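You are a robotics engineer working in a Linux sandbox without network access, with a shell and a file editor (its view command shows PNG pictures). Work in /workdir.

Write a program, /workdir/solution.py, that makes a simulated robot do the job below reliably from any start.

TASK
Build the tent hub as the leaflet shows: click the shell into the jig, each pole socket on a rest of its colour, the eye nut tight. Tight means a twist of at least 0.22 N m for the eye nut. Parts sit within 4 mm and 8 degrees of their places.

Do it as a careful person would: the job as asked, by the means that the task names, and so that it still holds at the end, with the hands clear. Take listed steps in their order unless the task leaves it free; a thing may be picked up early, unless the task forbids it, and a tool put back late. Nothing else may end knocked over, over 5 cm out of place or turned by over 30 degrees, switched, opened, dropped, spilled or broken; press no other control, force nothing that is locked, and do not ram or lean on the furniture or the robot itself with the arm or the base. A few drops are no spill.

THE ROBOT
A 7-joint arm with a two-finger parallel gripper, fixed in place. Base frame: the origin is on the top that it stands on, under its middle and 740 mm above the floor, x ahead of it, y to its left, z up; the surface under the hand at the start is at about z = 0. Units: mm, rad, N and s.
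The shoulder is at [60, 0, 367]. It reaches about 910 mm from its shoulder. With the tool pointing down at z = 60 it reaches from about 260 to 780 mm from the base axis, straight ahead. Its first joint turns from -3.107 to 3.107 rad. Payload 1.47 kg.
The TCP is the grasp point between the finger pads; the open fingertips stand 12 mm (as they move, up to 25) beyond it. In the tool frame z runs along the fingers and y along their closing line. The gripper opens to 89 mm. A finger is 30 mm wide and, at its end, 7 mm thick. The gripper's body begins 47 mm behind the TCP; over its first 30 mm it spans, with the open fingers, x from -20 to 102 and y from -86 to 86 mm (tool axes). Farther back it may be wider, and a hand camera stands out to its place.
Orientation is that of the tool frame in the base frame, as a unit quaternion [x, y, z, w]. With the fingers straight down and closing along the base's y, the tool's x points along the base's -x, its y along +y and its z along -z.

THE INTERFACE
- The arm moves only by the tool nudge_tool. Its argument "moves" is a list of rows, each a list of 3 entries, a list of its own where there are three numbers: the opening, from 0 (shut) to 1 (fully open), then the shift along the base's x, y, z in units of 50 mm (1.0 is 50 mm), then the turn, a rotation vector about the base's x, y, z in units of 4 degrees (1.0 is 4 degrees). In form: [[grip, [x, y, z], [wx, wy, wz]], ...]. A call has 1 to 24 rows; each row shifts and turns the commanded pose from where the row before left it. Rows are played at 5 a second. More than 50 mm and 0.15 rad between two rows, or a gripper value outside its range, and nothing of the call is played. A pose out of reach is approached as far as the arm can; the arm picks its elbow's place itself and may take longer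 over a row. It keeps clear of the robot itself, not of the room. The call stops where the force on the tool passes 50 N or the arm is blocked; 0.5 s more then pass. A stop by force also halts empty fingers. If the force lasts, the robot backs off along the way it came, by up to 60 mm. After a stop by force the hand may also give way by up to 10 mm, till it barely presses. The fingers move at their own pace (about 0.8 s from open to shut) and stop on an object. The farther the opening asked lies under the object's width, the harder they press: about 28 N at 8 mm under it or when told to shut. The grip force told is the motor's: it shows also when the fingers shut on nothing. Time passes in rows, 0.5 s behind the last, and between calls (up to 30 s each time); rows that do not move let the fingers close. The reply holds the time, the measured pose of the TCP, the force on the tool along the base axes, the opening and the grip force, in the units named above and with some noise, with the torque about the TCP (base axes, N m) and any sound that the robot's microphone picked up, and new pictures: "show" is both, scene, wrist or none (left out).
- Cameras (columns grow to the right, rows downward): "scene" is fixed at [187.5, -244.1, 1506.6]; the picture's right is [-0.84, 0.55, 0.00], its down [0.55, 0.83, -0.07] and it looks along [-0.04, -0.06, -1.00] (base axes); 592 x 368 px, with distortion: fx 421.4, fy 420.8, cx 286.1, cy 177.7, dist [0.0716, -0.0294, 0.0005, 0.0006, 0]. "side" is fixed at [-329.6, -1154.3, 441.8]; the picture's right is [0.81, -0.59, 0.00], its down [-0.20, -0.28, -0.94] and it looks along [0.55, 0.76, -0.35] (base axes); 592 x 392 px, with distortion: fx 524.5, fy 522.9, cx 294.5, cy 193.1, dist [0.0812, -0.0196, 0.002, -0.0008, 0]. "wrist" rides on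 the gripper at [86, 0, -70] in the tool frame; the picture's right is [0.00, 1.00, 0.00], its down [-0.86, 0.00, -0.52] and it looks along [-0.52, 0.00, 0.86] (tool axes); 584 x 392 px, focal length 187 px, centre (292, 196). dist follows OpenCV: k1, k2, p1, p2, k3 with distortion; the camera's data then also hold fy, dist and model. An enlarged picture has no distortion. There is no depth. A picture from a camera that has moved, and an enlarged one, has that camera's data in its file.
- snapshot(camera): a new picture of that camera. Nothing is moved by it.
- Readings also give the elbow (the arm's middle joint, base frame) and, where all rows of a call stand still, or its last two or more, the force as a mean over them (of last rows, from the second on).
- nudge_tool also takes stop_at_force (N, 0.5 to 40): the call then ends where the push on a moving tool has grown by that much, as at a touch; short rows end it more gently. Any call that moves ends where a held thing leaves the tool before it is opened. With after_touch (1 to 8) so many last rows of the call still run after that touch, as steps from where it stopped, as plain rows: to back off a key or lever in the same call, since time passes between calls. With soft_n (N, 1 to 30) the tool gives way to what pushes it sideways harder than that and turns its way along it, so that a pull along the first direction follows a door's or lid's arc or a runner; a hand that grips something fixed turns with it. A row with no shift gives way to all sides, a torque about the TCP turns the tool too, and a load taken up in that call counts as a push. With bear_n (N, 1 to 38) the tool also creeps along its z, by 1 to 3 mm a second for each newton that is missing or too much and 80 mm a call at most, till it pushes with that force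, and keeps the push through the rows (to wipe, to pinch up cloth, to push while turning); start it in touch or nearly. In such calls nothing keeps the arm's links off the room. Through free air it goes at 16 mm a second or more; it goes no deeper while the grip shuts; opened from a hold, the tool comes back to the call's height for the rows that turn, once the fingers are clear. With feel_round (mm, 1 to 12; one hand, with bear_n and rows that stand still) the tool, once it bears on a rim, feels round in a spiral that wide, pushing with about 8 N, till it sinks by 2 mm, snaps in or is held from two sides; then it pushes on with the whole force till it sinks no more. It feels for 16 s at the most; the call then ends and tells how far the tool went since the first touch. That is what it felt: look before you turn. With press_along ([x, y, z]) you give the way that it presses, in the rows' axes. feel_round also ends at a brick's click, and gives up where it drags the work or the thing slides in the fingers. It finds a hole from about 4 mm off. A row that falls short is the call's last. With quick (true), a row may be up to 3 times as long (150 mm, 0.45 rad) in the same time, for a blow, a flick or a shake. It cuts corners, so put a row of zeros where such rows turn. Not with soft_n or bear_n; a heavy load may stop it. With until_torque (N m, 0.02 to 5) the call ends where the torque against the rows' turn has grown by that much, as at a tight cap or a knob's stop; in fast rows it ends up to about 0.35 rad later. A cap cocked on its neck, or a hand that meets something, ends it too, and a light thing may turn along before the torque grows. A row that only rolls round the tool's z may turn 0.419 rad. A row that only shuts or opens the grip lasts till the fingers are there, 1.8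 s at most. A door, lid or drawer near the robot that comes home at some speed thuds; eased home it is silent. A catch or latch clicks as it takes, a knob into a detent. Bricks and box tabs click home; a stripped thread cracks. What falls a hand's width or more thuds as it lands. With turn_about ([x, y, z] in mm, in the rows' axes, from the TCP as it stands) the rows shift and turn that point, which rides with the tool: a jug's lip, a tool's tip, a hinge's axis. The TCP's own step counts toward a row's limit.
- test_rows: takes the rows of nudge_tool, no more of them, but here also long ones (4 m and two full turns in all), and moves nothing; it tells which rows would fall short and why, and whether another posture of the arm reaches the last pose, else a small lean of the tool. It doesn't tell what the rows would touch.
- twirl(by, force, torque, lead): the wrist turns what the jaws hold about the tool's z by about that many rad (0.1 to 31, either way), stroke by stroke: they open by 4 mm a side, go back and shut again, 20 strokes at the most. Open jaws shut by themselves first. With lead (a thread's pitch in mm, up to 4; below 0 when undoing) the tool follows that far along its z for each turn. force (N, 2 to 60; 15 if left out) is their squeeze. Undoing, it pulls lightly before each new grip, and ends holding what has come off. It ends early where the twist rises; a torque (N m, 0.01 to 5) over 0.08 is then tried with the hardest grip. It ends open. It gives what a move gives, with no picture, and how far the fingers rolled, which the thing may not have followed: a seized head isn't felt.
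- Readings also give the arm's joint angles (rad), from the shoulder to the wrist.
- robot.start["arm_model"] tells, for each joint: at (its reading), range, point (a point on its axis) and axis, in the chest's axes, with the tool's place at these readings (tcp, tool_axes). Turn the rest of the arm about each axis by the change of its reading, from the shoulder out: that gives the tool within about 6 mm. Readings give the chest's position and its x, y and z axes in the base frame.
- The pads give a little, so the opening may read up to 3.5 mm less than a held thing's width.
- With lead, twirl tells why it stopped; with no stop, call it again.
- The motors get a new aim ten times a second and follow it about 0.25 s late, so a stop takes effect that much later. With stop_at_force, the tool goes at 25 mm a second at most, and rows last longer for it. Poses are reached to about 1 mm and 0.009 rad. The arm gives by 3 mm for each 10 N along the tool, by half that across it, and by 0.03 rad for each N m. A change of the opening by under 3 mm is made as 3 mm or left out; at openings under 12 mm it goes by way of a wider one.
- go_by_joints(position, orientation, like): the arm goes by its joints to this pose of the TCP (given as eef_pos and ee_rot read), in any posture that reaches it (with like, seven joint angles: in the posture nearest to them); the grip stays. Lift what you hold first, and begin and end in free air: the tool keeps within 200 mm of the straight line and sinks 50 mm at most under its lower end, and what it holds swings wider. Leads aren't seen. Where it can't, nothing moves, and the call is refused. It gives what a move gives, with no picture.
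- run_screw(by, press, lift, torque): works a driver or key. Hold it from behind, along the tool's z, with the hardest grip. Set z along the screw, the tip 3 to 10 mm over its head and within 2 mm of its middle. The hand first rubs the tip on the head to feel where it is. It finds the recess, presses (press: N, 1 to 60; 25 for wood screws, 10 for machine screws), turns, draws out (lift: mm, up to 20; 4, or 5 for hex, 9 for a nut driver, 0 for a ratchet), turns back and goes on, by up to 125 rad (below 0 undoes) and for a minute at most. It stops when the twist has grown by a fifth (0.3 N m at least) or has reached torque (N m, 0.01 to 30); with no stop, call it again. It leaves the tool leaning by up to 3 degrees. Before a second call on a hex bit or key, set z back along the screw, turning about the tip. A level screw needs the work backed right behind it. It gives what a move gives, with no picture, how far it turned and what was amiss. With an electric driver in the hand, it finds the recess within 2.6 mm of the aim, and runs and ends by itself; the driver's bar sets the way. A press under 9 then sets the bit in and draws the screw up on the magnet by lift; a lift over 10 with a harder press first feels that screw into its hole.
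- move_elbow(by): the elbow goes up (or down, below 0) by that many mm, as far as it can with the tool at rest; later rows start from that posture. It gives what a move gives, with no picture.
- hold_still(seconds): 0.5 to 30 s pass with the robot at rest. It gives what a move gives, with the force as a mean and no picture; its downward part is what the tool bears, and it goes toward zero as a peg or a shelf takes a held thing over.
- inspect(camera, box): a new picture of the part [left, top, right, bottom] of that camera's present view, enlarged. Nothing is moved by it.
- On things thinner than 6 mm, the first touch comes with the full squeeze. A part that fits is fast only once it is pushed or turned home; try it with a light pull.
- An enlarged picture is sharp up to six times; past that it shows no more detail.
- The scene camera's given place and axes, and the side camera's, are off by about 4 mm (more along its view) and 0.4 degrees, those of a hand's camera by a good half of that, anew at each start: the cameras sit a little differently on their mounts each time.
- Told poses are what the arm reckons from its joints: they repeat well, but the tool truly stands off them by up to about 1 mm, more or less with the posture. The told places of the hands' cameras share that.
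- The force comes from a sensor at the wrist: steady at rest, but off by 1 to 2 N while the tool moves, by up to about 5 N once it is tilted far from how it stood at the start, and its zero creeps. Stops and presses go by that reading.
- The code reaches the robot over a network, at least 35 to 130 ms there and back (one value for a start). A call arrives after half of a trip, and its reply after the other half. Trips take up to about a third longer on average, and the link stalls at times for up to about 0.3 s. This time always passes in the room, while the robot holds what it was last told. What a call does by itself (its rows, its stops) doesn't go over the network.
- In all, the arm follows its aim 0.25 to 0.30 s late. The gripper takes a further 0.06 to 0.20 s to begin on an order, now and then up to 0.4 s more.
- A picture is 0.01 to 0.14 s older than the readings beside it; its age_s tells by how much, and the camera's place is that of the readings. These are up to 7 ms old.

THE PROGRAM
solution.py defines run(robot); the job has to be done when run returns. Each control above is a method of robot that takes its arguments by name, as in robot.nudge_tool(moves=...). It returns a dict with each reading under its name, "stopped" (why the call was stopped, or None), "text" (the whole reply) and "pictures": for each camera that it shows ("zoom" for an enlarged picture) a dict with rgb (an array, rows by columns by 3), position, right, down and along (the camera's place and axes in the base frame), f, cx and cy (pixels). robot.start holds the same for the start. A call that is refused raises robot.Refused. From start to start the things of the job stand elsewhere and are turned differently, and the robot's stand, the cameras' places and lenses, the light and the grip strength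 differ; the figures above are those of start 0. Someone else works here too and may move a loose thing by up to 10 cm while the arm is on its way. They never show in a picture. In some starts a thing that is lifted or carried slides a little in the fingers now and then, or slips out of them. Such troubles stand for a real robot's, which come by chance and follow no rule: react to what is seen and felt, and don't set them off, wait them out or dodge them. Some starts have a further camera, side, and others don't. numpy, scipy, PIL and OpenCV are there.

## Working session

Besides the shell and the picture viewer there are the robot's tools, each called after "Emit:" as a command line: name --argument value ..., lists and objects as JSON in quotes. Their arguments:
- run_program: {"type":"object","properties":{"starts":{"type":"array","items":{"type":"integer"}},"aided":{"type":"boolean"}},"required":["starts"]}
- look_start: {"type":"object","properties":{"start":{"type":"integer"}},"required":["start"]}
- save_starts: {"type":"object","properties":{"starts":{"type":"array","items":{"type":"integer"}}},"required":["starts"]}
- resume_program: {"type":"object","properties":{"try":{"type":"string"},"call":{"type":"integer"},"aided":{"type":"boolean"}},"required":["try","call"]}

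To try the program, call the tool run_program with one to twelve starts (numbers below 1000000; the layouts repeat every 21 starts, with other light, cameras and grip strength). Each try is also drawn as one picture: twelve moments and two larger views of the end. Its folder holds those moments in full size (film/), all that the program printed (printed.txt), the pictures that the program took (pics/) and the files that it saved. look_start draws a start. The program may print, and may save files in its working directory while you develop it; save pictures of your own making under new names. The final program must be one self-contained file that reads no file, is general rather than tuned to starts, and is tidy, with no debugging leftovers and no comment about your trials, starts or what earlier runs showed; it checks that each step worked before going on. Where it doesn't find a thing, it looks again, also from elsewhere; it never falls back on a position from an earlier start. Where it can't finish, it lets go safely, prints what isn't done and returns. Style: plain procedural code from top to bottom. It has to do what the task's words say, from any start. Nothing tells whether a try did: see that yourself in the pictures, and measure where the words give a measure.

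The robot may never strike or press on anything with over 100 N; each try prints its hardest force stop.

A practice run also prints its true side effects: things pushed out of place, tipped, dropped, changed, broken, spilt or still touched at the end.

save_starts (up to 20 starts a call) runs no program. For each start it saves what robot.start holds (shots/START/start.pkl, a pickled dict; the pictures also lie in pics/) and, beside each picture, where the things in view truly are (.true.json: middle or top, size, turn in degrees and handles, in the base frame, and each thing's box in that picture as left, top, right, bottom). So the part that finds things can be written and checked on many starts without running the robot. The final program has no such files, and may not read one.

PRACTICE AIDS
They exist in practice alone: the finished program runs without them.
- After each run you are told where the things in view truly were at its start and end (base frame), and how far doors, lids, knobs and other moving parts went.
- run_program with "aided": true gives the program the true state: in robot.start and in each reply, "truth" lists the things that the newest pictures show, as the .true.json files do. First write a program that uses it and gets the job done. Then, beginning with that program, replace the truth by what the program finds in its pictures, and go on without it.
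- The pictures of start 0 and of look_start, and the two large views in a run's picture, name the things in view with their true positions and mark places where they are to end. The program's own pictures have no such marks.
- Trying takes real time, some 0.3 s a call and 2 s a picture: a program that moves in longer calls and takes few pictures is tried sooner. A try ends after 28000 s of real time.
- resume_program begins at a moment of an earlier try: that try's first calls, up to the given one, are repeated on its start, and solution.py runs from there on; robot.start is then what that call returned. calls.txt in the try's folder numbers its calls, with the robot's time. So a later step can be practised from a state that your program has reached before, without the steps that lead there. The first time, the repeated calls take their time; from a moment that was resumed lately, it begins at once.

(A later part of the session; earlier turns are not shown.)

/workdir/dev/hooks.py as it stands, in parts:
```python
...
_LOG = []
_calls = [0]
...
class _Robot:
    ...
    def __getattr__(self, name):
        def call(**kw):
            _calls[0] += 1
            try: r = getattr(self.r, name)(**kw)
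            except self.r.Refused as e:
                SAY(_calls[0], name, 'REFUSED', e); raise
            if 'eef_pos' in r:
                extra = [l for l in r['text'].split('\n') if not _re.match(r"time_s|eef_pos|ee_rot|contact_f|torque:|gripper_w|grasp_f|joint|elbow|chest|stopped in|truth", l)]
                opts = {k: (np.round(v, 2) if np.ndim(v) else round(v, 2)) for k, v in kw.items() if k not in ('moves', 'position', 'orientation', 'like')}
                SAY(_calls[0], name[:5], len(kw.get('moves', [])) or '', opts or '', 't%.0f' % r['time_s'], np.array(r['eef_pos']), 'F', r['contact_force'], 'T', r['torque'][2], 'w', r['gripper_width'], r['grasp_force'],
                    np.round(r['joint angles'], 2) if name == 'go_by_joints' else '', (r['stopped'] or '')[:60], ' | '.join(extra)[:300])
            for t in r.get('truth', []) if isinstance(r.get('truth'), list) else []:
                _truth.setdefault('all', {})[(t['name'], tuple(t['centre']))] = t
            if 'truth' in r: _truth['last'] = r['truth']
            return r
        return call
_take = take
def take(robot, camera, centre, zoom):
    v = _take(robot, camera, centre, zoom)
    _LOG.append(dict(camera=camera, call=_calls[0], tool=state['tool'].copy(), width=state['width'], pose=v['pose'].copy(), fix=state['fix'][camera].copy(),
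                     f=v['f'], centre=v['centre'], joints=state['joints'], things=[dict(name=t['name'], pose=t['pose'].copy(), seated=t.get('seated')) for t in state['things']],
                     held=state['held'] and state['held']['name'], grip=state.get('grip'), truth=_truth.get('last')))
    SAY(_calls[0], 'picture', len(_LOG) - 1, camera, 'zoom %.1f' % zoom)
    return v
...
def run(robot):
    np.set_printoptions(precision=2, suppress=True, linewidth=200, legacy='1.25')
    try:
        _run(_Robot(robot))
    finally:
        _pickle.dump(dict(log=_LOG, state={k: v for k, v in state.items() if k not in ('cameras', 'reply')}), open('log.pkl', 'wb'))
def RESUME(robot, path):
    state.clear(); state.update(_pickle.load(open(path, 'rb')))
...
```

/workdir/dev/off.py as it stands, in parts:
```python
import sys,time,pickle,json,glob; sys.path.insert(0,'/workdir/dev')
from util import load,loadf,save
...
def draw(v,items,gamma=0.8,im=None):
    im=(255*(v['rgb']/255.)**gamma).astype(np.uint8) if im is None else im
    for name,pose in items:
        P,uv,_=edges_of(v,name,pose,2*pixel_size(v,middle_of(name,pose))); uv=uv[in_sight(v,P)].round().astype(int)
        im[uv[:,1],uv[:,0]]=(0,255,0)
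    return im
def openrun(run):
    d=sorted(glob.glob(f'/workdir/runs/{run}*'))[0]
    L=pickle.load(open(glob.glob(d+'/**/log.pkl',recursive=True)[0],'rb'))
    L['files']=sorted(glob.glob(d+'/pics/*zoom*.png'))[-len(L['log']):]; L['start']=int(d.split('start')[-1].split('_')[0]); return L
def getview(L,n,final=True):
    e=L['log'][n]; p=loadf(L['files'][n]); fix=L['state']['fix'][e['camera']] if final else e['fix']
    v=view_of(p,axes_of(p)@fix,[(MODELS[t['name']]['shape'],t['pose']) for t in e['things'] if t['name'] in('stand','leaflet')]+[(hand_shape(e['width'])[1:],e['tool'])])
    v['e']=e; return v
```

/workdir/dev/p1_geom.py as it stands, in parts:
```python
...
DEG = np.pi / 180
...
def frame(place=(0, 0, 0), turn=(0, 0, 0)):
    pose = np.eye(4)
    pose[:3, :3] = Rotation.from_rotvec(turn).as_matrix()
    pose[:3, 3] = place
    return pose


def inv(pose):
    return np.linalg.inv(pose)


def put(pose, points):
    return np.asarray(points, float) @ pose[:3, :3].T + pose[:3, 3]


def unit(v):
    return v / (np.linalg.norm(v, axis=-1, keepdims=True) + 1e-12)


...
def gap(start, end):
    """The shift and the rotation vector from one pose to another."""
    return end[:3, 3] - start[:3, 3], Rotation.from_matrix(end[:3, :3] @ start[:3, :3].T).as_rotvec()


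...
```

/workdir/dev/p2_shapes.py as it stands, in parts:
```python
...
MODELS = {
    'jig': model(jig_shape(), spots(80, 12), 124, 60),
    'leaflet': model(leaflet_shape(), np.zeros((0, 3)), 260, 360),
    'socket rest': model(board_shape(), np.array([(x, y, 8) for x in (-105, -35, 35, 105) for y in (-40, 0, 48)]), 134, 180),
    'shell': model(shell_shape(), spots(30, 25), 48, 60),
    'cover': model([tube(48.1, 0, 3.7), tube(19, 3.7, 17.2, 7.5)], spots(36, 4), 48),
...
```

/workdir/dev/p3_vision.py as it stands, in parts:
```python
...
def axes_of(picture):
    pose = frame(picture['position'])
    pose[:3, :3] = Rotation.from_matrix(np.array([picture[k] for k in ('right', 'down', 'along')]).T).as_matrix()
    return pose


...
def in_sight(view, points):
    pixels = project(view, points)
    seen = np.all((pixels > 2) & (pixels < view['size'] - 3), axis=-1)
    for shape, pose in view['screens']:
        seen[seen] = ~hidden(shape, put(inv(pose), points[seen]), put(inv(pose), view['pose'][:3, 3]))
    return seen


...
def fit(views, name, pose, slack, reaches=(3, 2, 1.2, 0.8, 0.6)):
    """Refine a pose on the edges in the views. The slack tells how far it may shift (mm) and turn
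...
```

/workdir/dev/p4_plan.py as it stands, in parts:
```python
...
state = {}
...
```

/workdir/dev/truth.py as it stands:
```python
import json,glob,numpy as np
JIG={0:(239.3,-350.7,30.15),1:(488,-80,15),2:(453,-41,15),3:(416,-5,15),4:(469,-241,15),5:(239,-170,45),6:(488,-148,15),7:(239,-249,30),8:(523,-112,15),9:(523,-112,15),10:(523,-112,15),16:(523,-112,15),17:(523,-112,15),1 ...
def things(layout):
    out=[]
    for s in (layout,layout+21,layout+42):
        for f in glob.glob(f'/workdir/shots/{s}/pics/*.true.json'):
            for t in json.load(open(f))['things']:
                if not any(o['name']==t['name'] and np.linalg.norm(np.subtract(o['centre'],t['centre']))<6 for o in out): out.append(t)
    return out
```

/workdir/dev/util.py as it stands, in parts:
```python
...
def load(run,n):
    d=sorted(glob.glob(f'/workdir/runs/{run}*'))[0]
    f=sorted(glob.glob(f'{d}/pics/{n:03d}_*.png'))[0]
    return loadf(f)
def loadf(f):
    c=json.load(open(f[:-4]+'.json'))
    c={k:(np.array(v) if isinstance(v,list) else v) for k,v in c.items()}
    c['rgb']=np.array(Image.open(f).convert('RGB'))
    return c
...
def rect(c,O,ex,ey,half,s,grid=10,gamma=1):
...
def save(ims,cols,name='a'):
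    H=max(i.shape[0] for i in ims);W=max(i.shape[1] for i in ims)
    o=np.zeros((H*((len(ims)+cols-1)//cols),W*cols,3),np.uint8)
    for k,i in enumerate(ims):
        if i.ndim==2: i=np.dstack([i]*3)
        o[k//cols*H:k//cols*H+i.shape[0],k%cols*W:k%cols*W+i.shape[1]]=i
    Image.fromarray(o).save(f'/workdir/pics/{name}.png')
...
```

Emit:
resume_program --try "012_start1" --call 44

```text
start 1: the program crashed; ended at 194 s after 62 calls; force stops 0; side effects: hub pole5 is still touched; picture: runs/014_start1/film.png
truly, at the start (base frame, mm): buffer ring middle [621.0, -496.0, 9.0], turned -28.0 degrees; blue pole socket middle [130.0, 288.0, 9.0], turned 5.0 degrees; blue pole socket middle [316.0, -130.0, 9.0], turned 90.0 degrees; blue pole socket middle [288.0, 154.0, 17.0], turned -135.0 degrees; blue pole socket middle [267.0, -65.0, 9.0], turned 170.0 degrees; red pole socket middle [238.0, 160.0, 17.0], turned 45.0 degrees; red pole socket middle [468.0, 85.0, 9.0], turned 23.0 degrees; hub cover middle [697.0, -178.0, 9.0], turned -77.0 degrees; thick washer middle [836.0, -228.0, 4.0], turned -169.0 degrees; hub shell middle [376.0, -263.0, 33.0], turned -16.0 degrees; eye nut middle [672.0, -342.0, 9.0], turned -102.0 degrees; socket rest middle [283.0, 120.0, 9.0], turned -45.0 degrees; leaflet middle [699.0, 105.0, 133.0], turned -44.0 degrees
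truly, at the end (base frame, mm): buffer ring middle [492.0, -79.0, 61.0], turned 14.0 degrees; blue pole socket middle [130.0, 288.0, 9.0], turned 5.0 degrees; blue pole socket middle [316.0, -130.0, 9.0], turned 90.0 degrees; blue pole socket middle [288.0, 154.0, 17.0], turned -135.0 degrees; blue pole socket middle [267.0, -65.0, 9.0], turned 170.0 degrees; red pole socket middle [238.0, 160.0, 17.0], turned 45.0 degrees; red pole socket middle [471.0, -146.0, 83.0], turned -105.0 degrees; hub cover middle [697.0, -178.0, 9.0], turned -77.0 degrees; thick washer middle [836.0, -228.0, 4.0], turned -169.0 degrees; hub shell middle [488.0, -78.0, 38.0], turned 15.0 degrees; eye nut middle [672.0, -342.0, 9.0], turned -102.0 degrees; leaflet middle [699.0, 105.0, 133.0], turned -44.0 degrees; socket rest middle [283.0, 120.0, 9.0], turned -45.0 degrees
Traceback (most recent call last):
  File "solution.py", line 1284, in run
    _run(_Robot(robot))
    ~~~~^^^^^^^^^^^^^^^
  File "solution.py", line 1218, in run
    do(robot,name)
    ~~^^^^^^^^^^^^
  File "solution.py", line 1192, in do
    left=set_down(robot,target,ENTRY[name],4); SAY('LEFT',name,left, 'part',_p(state['tool']@inv(state['grip'])))
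  File "solution.py", line 1164, in set_down
    pose = target @ state['grip']
           ~~~~~~~^~~~~~~~~~~~~~~
ValueError: matmul: Input operand 0 does not have enough dimensions (has 0, gufunc core with signature (n?,k),(k,m?)->(n?,m?) requires 1)
```

```bash
cd /workdir; cat runs/014_start1/trace.txt; cat > dev/views.py <<'EOF'
import sys; sys.path.insert(0,'/workdir/dev')
from off import *
# views.py RUN cols scale n n n ... : pictures with the state known at the NEXT picture drawn in
L=openrun(sys.argv[1]); ims=[]; ns=[]
for a in sys.argv[4:]:
    ns+=list(range(int(a.split('-')[0]),int(a.split('-')[-1])+1))
for n in ns:
    v=getview(L,n); e=v['e']; nx=e.get('after',e)
    items=[(t['name'],t['pose']) for t in nx['things'] if t['name'] not in('stand','leaflet','jig') and not t.get('held')]
    if e['held']: items.append((e['held'],e['tool']@inv(nx['grip'])))
    items=[(a,b) for a,b in items if in_sight(v,b[None,:3,3]+3*Z).any() or np.linalg.norm((b-e['tool'])[:3,3])<120]
    im=draw(v,items) if not __import__('os').environ.get('RAW') else draw(v,[])
    im=cv2.resize(im,None,fx=float(sys.argv[3]),fy=float(sys.argv[3]),interpolation=cv2.INTER_AREA); cv2.putText(im,str(n),(4,16),0,0.6,(255,0,255),2); ims.append(im)
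save(ims,int(sys.argv[2]))
EOF
python3 - <<'EOF'
p='/workdir/dev/hooks.py'; s=open(p).read()
s=s.replace("things=[dict(name=t['name'], pose=t['pose'].copy(), seated=t.get('seated')) for t in state['things']],","things=_things(),")
s=s.replace("_take = take\n","""def _things(): return [dict(name=t['name'], pose=t['pose'].copy(), seated=t.get('seated'), held=t is state['held']) for t in state['things']]
def _after():
    if _LOG and 'after' not in _LOG[-1]: _LOG[-1]['after'] = dict(things=_things(), grip=state.get('grip'))
_take = take
""")
s=s.replace("            _calls[0] += 1\n","            _calls[0] += 1; _after()\n")
s=s.replace("    finally:\n","    finally:\n        _after()\n")
open(p,'w').write(s)
EOF
python3 dev/views.py 014 3 0.8 0-11
```

```text
45 nudge 1  t114 [488.2 -77.7 118.7] F [0.3, -0.1, -1.0] T 0.0 w 13.9 28.2   mean force: [0.22, -0.12, -1.06]
46 go_by   t116 [488.4 -78.  120.7] F [0.5, 0.3, -1.0] T 0.0 w 13.9 28.0 [-0.17  0.28 -0.01  2.38 -0.01  0.48 -0.09]  
47 picture 0 wrist zoom 2.5
  > examine_held shell True [-0.2  0.7 58.6] change [ 0.5 -0.2 -0.3] turn [-0.1 -0.1 -0. ] q 0.57 (0.2s)
48 nudge 1  t117 [488.7 -78.2 120.9] F [0.3, 0.2, -1.1] T 0.0 w 13.9 27.6   
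49 nudge 5 {'stop_at_force': 8} t119 [488.3 -77.6  76.6] F [0.2, 0.1, -0.9] T 0.01 w 13.9 27.6   
50 nudge 9 {'stop_at_force': 4} t122 [488.8 -77.7  64.6] F [2.8, -0.3, 0.4] T 0.0 w 13.9 27.6  stopped in row 9: the force on the tool changed by as much a 
51 nudge 12 {'stop_at_force': 30} t125 [489.7 -77.7  62.7] F [-6.8, 2.1, 24.2] T -0.01 w 13.9 28.0   heard: snap
52 nudge 1  t126 [489.6 -77.7  62.7] F [4.0, 0.2, -0.6] T -0.02 w 13.9 28.0   
53 nudge 6 {'stop_at_force': 5} t127 [489.6 -77.7  62.7] F [3.5, -1.1, -0.7] T 0.03 w 13.9 28.1  stopped in row 4: the force on the tool changed by as much a 
54 picture 1 wrist zoom 2.5
  > examine_held shell True [-1.1  1.  58.5] change [-0.9  0.3 -0.1] turn [ 0.2 -0.1 -0.1] q 0.57 (0.2s)
part [488.8 -78.9   4.2] tilt 0.2 yaw 75.4
55 nudge 1  t128 [487.7 -77.3  62.6] F [0.4, 0.0, 0.0] T 0.0 w 23.1 0.0   mean force: [1.36, -0.23, -0.02]
56 nudge 5  t130 [487.8 -77.7 120.7] F [0.2, 0.1, 0.3] T 0.0 w 23.1 0.0   
57 picture 2 wrist zoom 2.2
  > refit shell q 0.56 [488.7 -78.6   4.2] tilt 0.2 yaw 75.5 moved [-0.1  0.3  0. ] (0.8s)
CHECKPOINT shell done call 57
  > plan_pick buffer ring seat cost 6.5 [ 623.1 -498.8   36. ] tilt 14.0 yaw -60.0 op 48 (0.4s)
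  > plan_pick buffer ring seat cost 6.5 [ 623.1 -498.8   36. ] tilt 14.0 yaw -60.0 op 48 (0.4s)
58 go_by   t135 [ 622.9 -499.1   93.7] F [0.4, -0.2, 0.4] T -0.01 w 23.1 0.0 [-0.66  1.17 -0.09  0.96 -0.    0.78  0.36]  
59 nudge 1  t136 [ 622.9 -498.9   93.8] F [0.3, -0.3, 0.2] T -0.01 w 47.9 0.0   mean force: [0.32, -0.18, 0.23]
60 picture 3 wrist zoom 3.2
  > refit buffer ring q 0.72 [ 620.5 -497.3   -0.1] tilt 0.4 yaw 0.0 moved [-2.3  0.7 -0. ] (0.1s)
  > plan_pick buffer ring seat cost 6.5 [ 620.7 -498.1   36. ] tilt 14.0 yaw -70.0 op 48 (0.4s)
61 nudge 2  t138 [ 621.  -498.2   94.2] F [0.2, 0.0, 0.3] T -0.02 w 47.9 0.1   
62 nudge 4 {'stop_at_force': 6} t140 [ 620.2 -497.6   55.8] F [0.1, -0.1, 0.4] T 0.0 w 47.9 0.0   
63 nudge 1  t141 [ 620.9 -498.9   56. ] F [0.2, -0.2, 0.5] T -0.01 w 47.9 0.0   
64 nudge 1  t142 [ 620.3 -497.3   55.4] F [0.2, -0.2, 0.3] T 0.0 w 47.9 0.1   
65 nudge 1  t142 [ 620.7 -499.    56.2] F [0.4, -0.3, 0.4] T -0.01 w 47.9 0.0   
66 nudge 1  t143 [ 621.2 -497.6   55.6] F [0.4, -0.3, 0.3] T -0.01 w 47.9 0.0   
67 nudge 7 {'stop_at_force': 5} t145 [ 620.8 -497.6   36.2] F [0.1, -0.3, 0.5] T 0.01 w 47.9 0.1   
68 nudge 1  t147 [ 620.8 -497.5   36.5] F [0.0, -0.1, 1.3] T 0.02 w 32.3 28.1   mean force: [0.08, -0.16, 0.87]
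69 nudge 4  t148 [ 620.7 -497.6   70.6] F [0.1, -0.1, -0.1] T -0.01 w 32.3 28.1   
70 picture 4 wrist zoom 4.5
  > examine_held buffer ring True [-17.8  -0.   41.8] change [-8.6 -0.1  6.3] turn [ 0.1 -5.   0.2] q 0.60 (0.1s)
71 go_by   t152 [489.6 -80.3 130. ] F [0.4, 0.2, 0.3] T -0.01 w 32.0 28.0 [ 0.33  0.23 -0.46  2.64  0.04 -0.03  0.28]  
72 picture 5 wrist zoom 4.9
  > examine_held buffer ring True [-17.3   0.6  41.4] change [ 0.5  0.7 -0.4] turn [ 0.2 -0.6  0.6] q 0.53 (0.1s)
CHECKPOINT buffer ring over call 72
73 nudge 1  t153 [489.5 -79.3 129.6] F [0.6, -0.1, 0.2] T -0.01 w 32.0 28.4   
74 nudge 2 {'stop_at_force': 8} t154 [489.3 -79.2 118.3] F [0.4, 0.1, 0.4] T -0.01 w 32.0 28.2   
75 nudge 1  t155 [491.2 -78.5 118.4] F [0.5, -0.1, 0.2] T -0.01 w 32.0 27.4   
76 nudge 1  t156 [489.7 -79.  118.2] F [0.4, 0.0, 0.2] T -0.01 w 32.0 27.4   
77 nudge 24 {'stop_at_force': 4} t158 [489.3 -78.6 107.4] F [0.2, 0.3, 0.7] T -0.01 w 32.0 28.2  stopped in row 7: the force on the tool changed by as much a 
LEFT buffer ring 35.870469264602605 part [487.1 -78.6  62.6] tilt 0.1 yaw 45.2
78 nudge 2 {'bear_n': 8, 'feel_round': 3} t163 [492.  -79.1  88.6] F [-0.4, 0.2, 0.9] T 0.02 w 35.6 27.5  stopped in row 2: it sank and bears again, or is held from t mean force: [-2.14, 1.18, 4.67] | the tool went since the first touch: [2.1, -0.1, -19.0]
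LEFT buffer ring 17.070469264602593 part [488.  -78.3  43.9] tilt 2.6 yaw 45.4
79 nudge 1  t164 [492.1 -79.1  88.6] F [0.3, 0.0, 0.5] T 0.01 w 41.6 0.2   mean force: [0.12, -0.02, 0.56]
80 nudge 5  t166 [491.7 -78.8 146.4] F [0.4, -0.1, 0.1] T 0.0 w 41.6 0.1   
81 picture 6 wrist zoom 3.9
  > refit buffer ring q 0.28 [488.3 -78.6  18.2] tilt 0.0 yaw 15.4 moved [0.4 0.2 0. ] (0.1s)
TARGET [487.9 -78.8  26.7] tilt 0.0 yaw 45.4
CHECKPOINT buffer ring done call 81
  > plan_pick red socket seat cost 3.2 [470.8  85.6  27.2] tilt 0.0 yaw 23.5 op 29.4 (0.6s)
  > plan_pick red socket seat cost 5.2 [235.7 156.4  35.3] tilt 0.0 yaw 49.2 op 29.4 (0.5s)
  > plan_pick red socket seat cost 3.2 [470.8  85.6  27.2] tilt 0.0 yaw 23.5 op 29.4 (0.5s)
82 go_by   t170 [471.   85.8  84.7] F [0.1, -0.3, 0.1] T 0.0 w 41.6 0.1 [ 0.23  0.35 -0.02  2.43  0.02  0.37 -0.22]  
83 nudge 1  t171 [470.2  85.5  85.4] F [0.0, 0.0, 0.4] T 0.01 w 29.7 0.1   mean force: [0.01, -0.12, 0.12]
84 picture 7 wrist zoom 2.2
  > refit red socket q 0.59 [467.9  84.4   8.9] tilt 89.9 yaw 23.2 moved [ 1.7  0.8 -0. ] (0.2s)
  > plan_pick red socket seat cost 3.4 [472.5  86.4  27.2] tilt 0.0 yaw 23.2 op 29.4 (0.6s)
85 nudge 1  t172 [472.1  86.2  85.3] F [0.0, 0.0, 0.2] T 0.0 w 29.7 0.1   
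86 nudge 4 {'stop_at_force': 6} t175 [473.1  86.9  47.5] F [0.3, 0.1, 0.5] T 0.0 w 29.7 0.0   
87 nudge 1  t176 [472.3  85.9  47. ] F [0.0, 0.0, 0.3] T 0.01 w 29.7 0.0   
88 nudge 1  t176 [472.5  86.   47.1] F [0.3, 0.0, 0.3] T 0.01 w 29.7 0.1   
89 nudge 1  t177 [472.9  86.9  47.1] F [0.1, -0.1, 0.2] T 0.0 w 29.7 0.0   
90 nudge 1  t178 [472.9  86.8  47. ] F [0.1, -0.1, 0.2] T 0.0 w 29.7 0.1   
91 nudge 7 {'stop_at_force': 5} t180 [472.3  86.5  27.6] F [0.2, 0.1, 0.1] T 0.01 w 29.7 0.0   
92 nudge 1  t182 [472.1  86.5  27.4] F [0.3, 0.2, 0.0] T 0.0 w 17.5 28.0   mean force: [0.2, 0.09, 0.13]
93 nudge 4  t183 [472.1  86.1  62.4] F [0.2, 0.2, -0.5] T 0.01 w 17.5 27.7   
94 picture 8 wrist zoom 2.5
  > examine_held red socket True [-4.5  0.8 18.3] change [ 0.1  0.8 -0.2] turn [-0.  -0.4 -0. ] q 0.64 (0.1s)
95 nudge 2  t185 [472.2  86.3 123.5] F [0.4, 0.1, -0.2] T 0.0 w 17.5 28.1   
96 go_by   t188 [ 469.7 -151.1  122.8] F [0.1, 0.3, -0.4] T 0.01 w 17.5 27.6 [-0.37  0.28  0.01  2.37  0.04  0.5   1.44]  
97 nudge 1  t188 [ 470.1 -151.1  102.3] F [0.0, -0.1, -0.3] T 0.0 w 18.2 27.5   
98 picture 9 wrist zoom 2.5
  > examine_held red socket False [-4.5  0.8 18.3] change [0. 0. 0.] turn [0. 0. 0.] q 0.00 (0.1s)
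99 go_by   t190 [ 470.  -151.1  102.4] F [0.3, 0.1, -0.2] T 0.0 w 18.2 28.2 [-0.37  0.34  0.01  2.37  0.04  0.44  1.44]  
100 picture 10 wrist zoom 2.5
  > examine_held red socket False [-4.5  0.8 18.3] change [0. 0. 0.] turn [0. 0. 0.] q 0.00 (0.1s)
101 go_by   t191 [ 469.9 -151.1  102.4] F [0.2, 0.1, -0.3] T 0.0 w 18.2 27.7 [-0.37  0.34  0.01  2.37  0.04  0.44  1.44]  
102 picture 11 wrist zoom 2.5
  > examine_held red socket False [-4.5  0.8 18.3] change [0. 0. 0.] turn [0. 0. 0.] q 0.00 (0.1s)
103 go_by   t192 [ 469.9 -151.1  102.4] F [0.2, 0.1, -0.4] T 0.0 w 18.2 27.7 [-0.37  0.34  0.01  2.37  0.04  0.44  1.44]  
104 picture 12 wrist zoom 2.5
  > examine_held red socket False [-4.5  0.8 18.3] change [0. 0. 0.] turn [0. 0. 0.] q 0.00 (0.1s)
105 go_by   t194 [ 469.9 -151.1  102.4] F [0.2, 0.0, -0.3] T 0.0 w 18.2 28.2 [-0.37  0.34  0.01  2.37  0.04  0.44  1.44]  
106 picture 13 wrist zoom 2.5
  > examine_held red socket False [-4.5  0.8 18.3] change [0. 0. 0.] turn [0. 0. 0.] q 0.00 (0.1s)
CHECKPOINT red socket over call 106
```

View /workdir/pics/a.png

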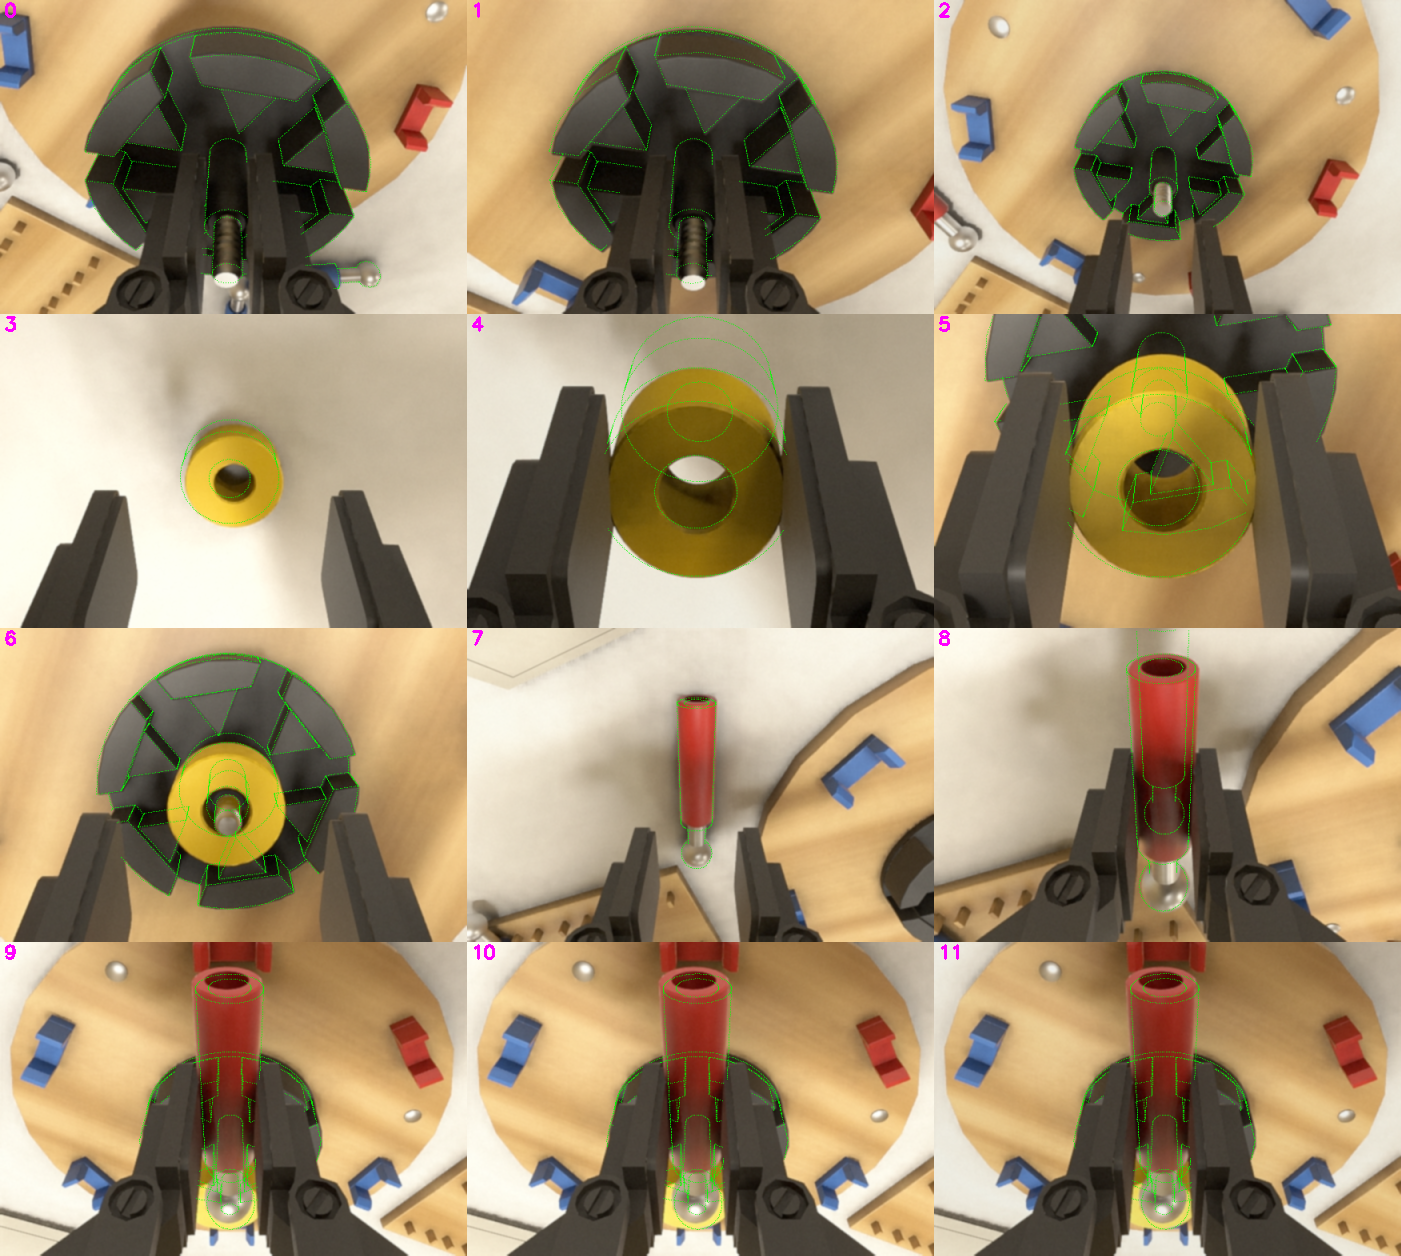

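```bash
cd /workdir; cat > /tmp/v2.py <<'EOF'
import sys; sys.path.insert(0,'/workdir/dev')
from off import *
for run in ('012','014'):
  L=openrun(run); print(L['state']['mount'][:3,3], L['state']['fix']['wrist'][:3,3], Rotation.from_matrix(L['state']['fix']['wrist'][:3,:3]).as_rotvec()/DEG)
  for n,e in enumerate(L['log']):
    if e['camera']!='wrist': continue
    p=loadf(L['files'][n]); m=inv(e['tool'])@axes_of(p)
    print(n,m[:3,3],'world',e['tool'][:3,:3]@(m[:3,3]-[86,0,-70]), gap(L['state']['mount'],m)[1]/DEG, e['joints'])
EOF
python3 /tmp/v2.py
```

```text
[ 85.8  -1.1 -69.8] [ 1.29 -0.15  1.09] [ 0.06  0.12 -0.26]
1 [ 85.66  -0.69 -69.77] world [ 0.34 -0.69 -0.23] [0.12 0.08 0.11] [ 1.23 -0.29 -0.7   2.12 -0.2   1.26 -2.53]
3 [ 85.44   0.58 -69.49] world [-0.48 -0.5  -0.65] [ 0.02 -0.12 -0.06] [-0.2  -0.37  0.01  2.36  0.01  0.84 -0.  ]
4 [ 85.48   0.82 -69.81] world [-0.59 -0.73 -0.34] [ 0.04 -0.07  0.02] [-0.19  0.13  0.    2.64 -0.02  0.07  0.02]
5 [ 86.52  -0.11 -69.65] world [-0.04 -0.53 -0.35] [-0.05  0.01 -0.05] [-0.12  0.26 -0.06  2.37  0.04  0.52  1.63]
6 [ 84.69  -0.06 -69.83] world [-0.19 -1.3  -0.17] [ 0.07 -0.06  0.06] [-0.2   0.25  0.01  2.38 -0.01  0.51 -1.65]
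7 [ 85.53   1.41 -69.97] world [-0.72 -1.3  -0.03] [ 0.08 -0.12  0.05] [-0.17  0.37 -0.01  2.37  0.01  0.41 -0.01]
8 [ 85.91   0.68 -69.82] world [-0.2  -0.65 -0.18] [ 0.01 -0.17  0.04] [-0.16 -0.17 -0.02  2.08 -0.    1.19  0.  ]
9 [ 86.17   0.63 -68.91] world [ 0.1  -0.65 -1.08] [ 0.01 -0.32  0.02] [-0.16 -0.17 -0.02  2.08 -0.    1.19  0.  ]
10 [ 86.15   0.53 -68.91] world [ 0.1  -0.55 -1.08] [ 0.01 -0.31  0.02] [-0.16 -0.17 -0.02  2.08 -0.    1.19  0.  ]
11 [ 86.17   0.63 -68.91] world [ 0.1  -0.65 -1.08] [ 0.01 -0.31  0.02] [-0.16 -0.17 -0.02  2.08 -0.    1.19  0.  ]
12 [ 85.74   0.44 -69.87] world [-0.27 -0.4  -0.22] [ 0.11 -0.11 -0.06] [-0.16 -0.42 -0.02  2.43 -0.01  0.75  0.01]
13 [ 85.74   0.44 -69.87] world [-0.27 -0.4  -0.22] [ 0.11 -0.13 -0.07] [-0.16 -0.42 -0.02  2.43 -0.01  0.75  0.01]
14 [ 85.74   0.44 -69.87] world [-0.27 -0.4  -0.22] [ 0.11 -0.13 -0.07] [-0.16 -0.42 -0.02  2.43 -0.01  0.75  0.01]
15 [ 85.74   0.44 -69.87] world [-0.27 -0.4  -0.22] [ 0.11 -0.13 -0.07] [-0.16 -0.42 -0.02  2.43 -0.01  0.75  0.01]
16 [ 85.76   1.02 -70.16] world [-0.36 -0.97  0.22] [ 0.07 -0.19  0.06] [-0.16  0.12 -0.02  1.71  0.    1.62 -0.  ]
17 [ 85.76   1.02 -70.16] world [-0.36 -0.97  0.22] [ 0.08 -0.21  0.07] [-0.16  0.12 -0.02  1.71  0.    1.62 -0.  ]
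18 [ 85.76   1.02 -70.16] world [-0.36 -0.97  0.22] [ 0.08 -0.21  0.07] [-0.16  0.12 -0.02  1.71  0.    1.62 -0.  ]
19 [ 85.76   1.02 -70.16] world [-0.36 -0.97  0.22] [ 0.08 -0.21  0.07] [-0.16  0.12 -0.02  1.71  0.    1.62 -0.  ]
21 [ 86.28   0.77 -69.73] world [-0.22 -0.79 -0.27] [-0.03 -0.11  0.04] [-0.66  0.24 -0.03  2.46  0.01  0.44 -0.07]
22 [ 86.18   0.97 -69.73] world [-0.42 -0.89 -0.27] [-0.02 -0.1   0.03] [-0.66  0.31 -0.03  2.46  0.02  0.37 -0.08]
23 [ 85.46   1.21 -69.98] world [-0.63 -1.16 -0.01] [ 0.02 -0.01  0.16] [-0.16  0.28 -0.01  2.39 -0.01  0.47 -0.09]
24 [ 85.09   1.73 -69.58] world [-1.03 -1.66 -0.41] [ 0.01 -0.04  0.21] [-0.16  0.28 -0.01  2.39 -0.01  0.47 -0.09]
25 [ 85.87   1.18 -70.19] world [-0.22 -1.16  0.2 ] [ 0.07 -0.08  0.04] [-0.16  0.31 -0.01  2.38 -0.01  0.44 -0.09]
[ 85.8  -1.1 -69.8] [ 1.29 -0.15  1.09] [ 0.06  0.12 -0.26]
0 [ 86.19   0.78 -70.18] world [ 0.13 -0.79  0.18] [-0.06 -0.09  0.09] [-0.17  0.28 -0.01  2.38 -0.01  0.48 -0.09]
1 [ 85.35   1.26 -69.96] world [-0.75 -1.2  -0.03] [ 0.06 -0.08  0.02] [-0.17  0.45 -0.01  2.36 -0.    0.32 -0.1 ]
2 [ 85.68   0.88 -69.94] world [-0.38 -0.86 -0.06] [ 0.02 -0.16  0.02] [-0.17  0.28 -0.01  2.38 -0.    0.48 -0.1 ]
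3 [ 86.45   0.61 -69.54] world [-0.25 -0.78 -0.34] [ 0.08 -0.08  0.09] [-0.66  1.17 -0.09  0.96 -0.    0.78  0.36]
4 [ 86.67   0.14 -70.55] world [ 0.05 -0.54  0.69] [0.1  0.04 0.05] [-0.62  1.23 -0.15  0.93  0.02  0.78  0.55]
5 [ 86.15   0.65 -69.73] world [-0.05 -0.69 -0.2 ] [ 0.03  0.02 -0.05] [ 0.33  0.23 -0.46  2.64  0.04 -0.03  0.28]
6 [ 86.08   0.91 -69.55] world [-0.17 -0.92 -0.4 ] [-0.02 -0.1   0.03] [ 0.34  0.17 -0.5   2.61 -0.07  0.09  0.35]
7 [ 85.42   0.96 -69.7 ] world [-0.15 -1.11 -0.3 ] [ 0.09 -0.12  0.05] [ 0.23  0.35 -0.02  2.43  0.02  0.37 -0.22]
8 [ 85.37   0.72 -69.8 ] world [-0.3  -0.91 -0.2 ] [ 0.08 -0.12 -0.06] [ 0.23  0.42 -0.02  2.41  0.02  0.31 -0.21]
9 [ 86.62  -0.09 -69.65] world [-0.07 -0.62 -0.37] [-0.06 -0.06  0.06] [-0.37  0.34  0.01  2.37  0.04  0.44  1.44]
10 [ 86.57  -0.28 -69.65] world [ 0.13 -0.62 -0.37] [-0.07 -0.06  0.05] [-0.37  0.34  0.01  2.37  0.04  0.44  1.44]
11 [ 86.55  -0.38 -69.65] world [ 0.23 -0.62 -0.37] [-0.07 -0.06  0.05] [-0.37  0.34  0.01  2.37  0.04  0.44  1.44]
12 [ 86.55  -0.38 -69.65] world [ 0.23 -0.62 -0.37] [-0.07 -0.06  0.05] [-0.37  0.34  0.01  2.37  0.04  0.44  1.44]
13 [ 86.55  -0.38 -69.65] world [ 0.23 -0.62 -0.37] [-0.07 -0.07  0.05] [-0.37  0.34  0.01  2.37  0.04  0.44  1.44]
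```

```bash
cd /workdir; cat > /tmp/v3.py <<'EOF'
import sys; sys.path.insert(0,'/workdir/dev')
from off import *
M=[]
for d in sorted(glob.glob('shots/*/start.pkl')):
    s=pickle.load(open(d,'rb')); t=frame(s['eef_pos'], Rotation.from_quat(s['ee_rot']).as_rotvec()); p=s['pictures']['wrist']
    m=inv(t)@axes_of(p); M.append([*m[:3,3],*(Rotation.from_matrix(m[:3,:3]).as_rotvec()/DEG),p['f'],p['cx'],p['cy'],*p['rgb'].shape[:2]])
M=np.array(M); print(M.mean(0),M.std(0),M.min(0),M.max(0),sep='\n'); print(M[:8])
EOF
python3 /tmp/v3.py
```

```text
[ 85.74  -0.1  -69.77 -24.4  -24.39  87.59 187.   292.   196.   392.   584.  ]
[0.82 0.76 0.18 0.07 0.07 0.06 0.   0.   0.   0.   0.  ]
[ 84.06  -1.47 -70.2  -24.52 -24.53  87.43 187.   292.   196.   392.   584.  ]
[ 87.12   1.31 -69.33 -24.22 -24.23  87.74 187.   292.   196.   392.   584.  ]
[[ 86.5   -0.41 -70.   -24.49 -24.33  87.51 187.   292.   196.   392.   584.  ]
 [ 85.8   -1.1  -69.8  -24.43 -24.32  87.47 187.   292.   196.   392.   584.  ]
 [ 85.4    0.97 -70.1  -24.41 -24.37  87.71 187.   292.   196.   392.   584.  ]
 [ 84.94  -0.7  -69.33 -24.4  -24.53  87.57 187.   292.   196.   392.   584.  ]
 [ 86.7   -1.   -69.6  -24.36 -24.45  87.63 187.   292.   196.   392.   584.  ]
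 [ 86.3   -1.1  -69.7  -24.47 -24.41  87.58 187.   292.   196.   392.   584.  ]
 [ 86.3   -0.53 -69.7  -24.4  -24.38  87.64 187.   292.   196.   392.   584.  ]
 [ 86.3    0.2  -69.8  -24.44 -24.41  87.59 187.   292.   196.   392.   584.  ]]
```

```bash
cd /workdir; cat > /tmp/v4.py <<'EOF'
import sys; sys.path.insert(0,'/workdir/dev')
from off import *
from util import rect
L=openrun('014'); ims=[]
for n,z in ((3,16.3),(4,16.3),(4,0)):
    v=getview(L,n); e=v['e']; p=loadf(L['files'][n])
    c=dict(p,position=v['pose'][:3,3],right=v['pose'][:3,0],down=v['pose'][:3,1],along=v['pose'][:3,2])
    pose=e['tool']@inv(e['grip']) if n==4 else frame([620.5,-497.3,0])
    ey=unit(e['tool'][:3,0]*[1,1,0]); ex=np.cross(ey,Z)
    ims.append(rect(c,put(pose,z*Z),ex,ey,24,9,grid=6))
save(ims,3)
v=getview(L,9); e=v['e']
v.update(pose=inv(e['tool'])@v['pose'],screens=[(v['screens'][-1][0],np.eye(4))])
MODELS['red socket']['painted']=np.zeros((0,3))
p0=inv(e['grip']); p,q=fit([v],'red socket',p0,[4,1,4,.03,.2,.08],(2.5,1.5,1,.7,.5)); print(q,gap(p0,p)[0],gap(p0,p)[1]/DEG)
EOF
python3 /tmp/v4.py
```

```text
0.6786277411536695 [ 1.36 -0.77  1.67] [-0.   -0.17  0.05]
```

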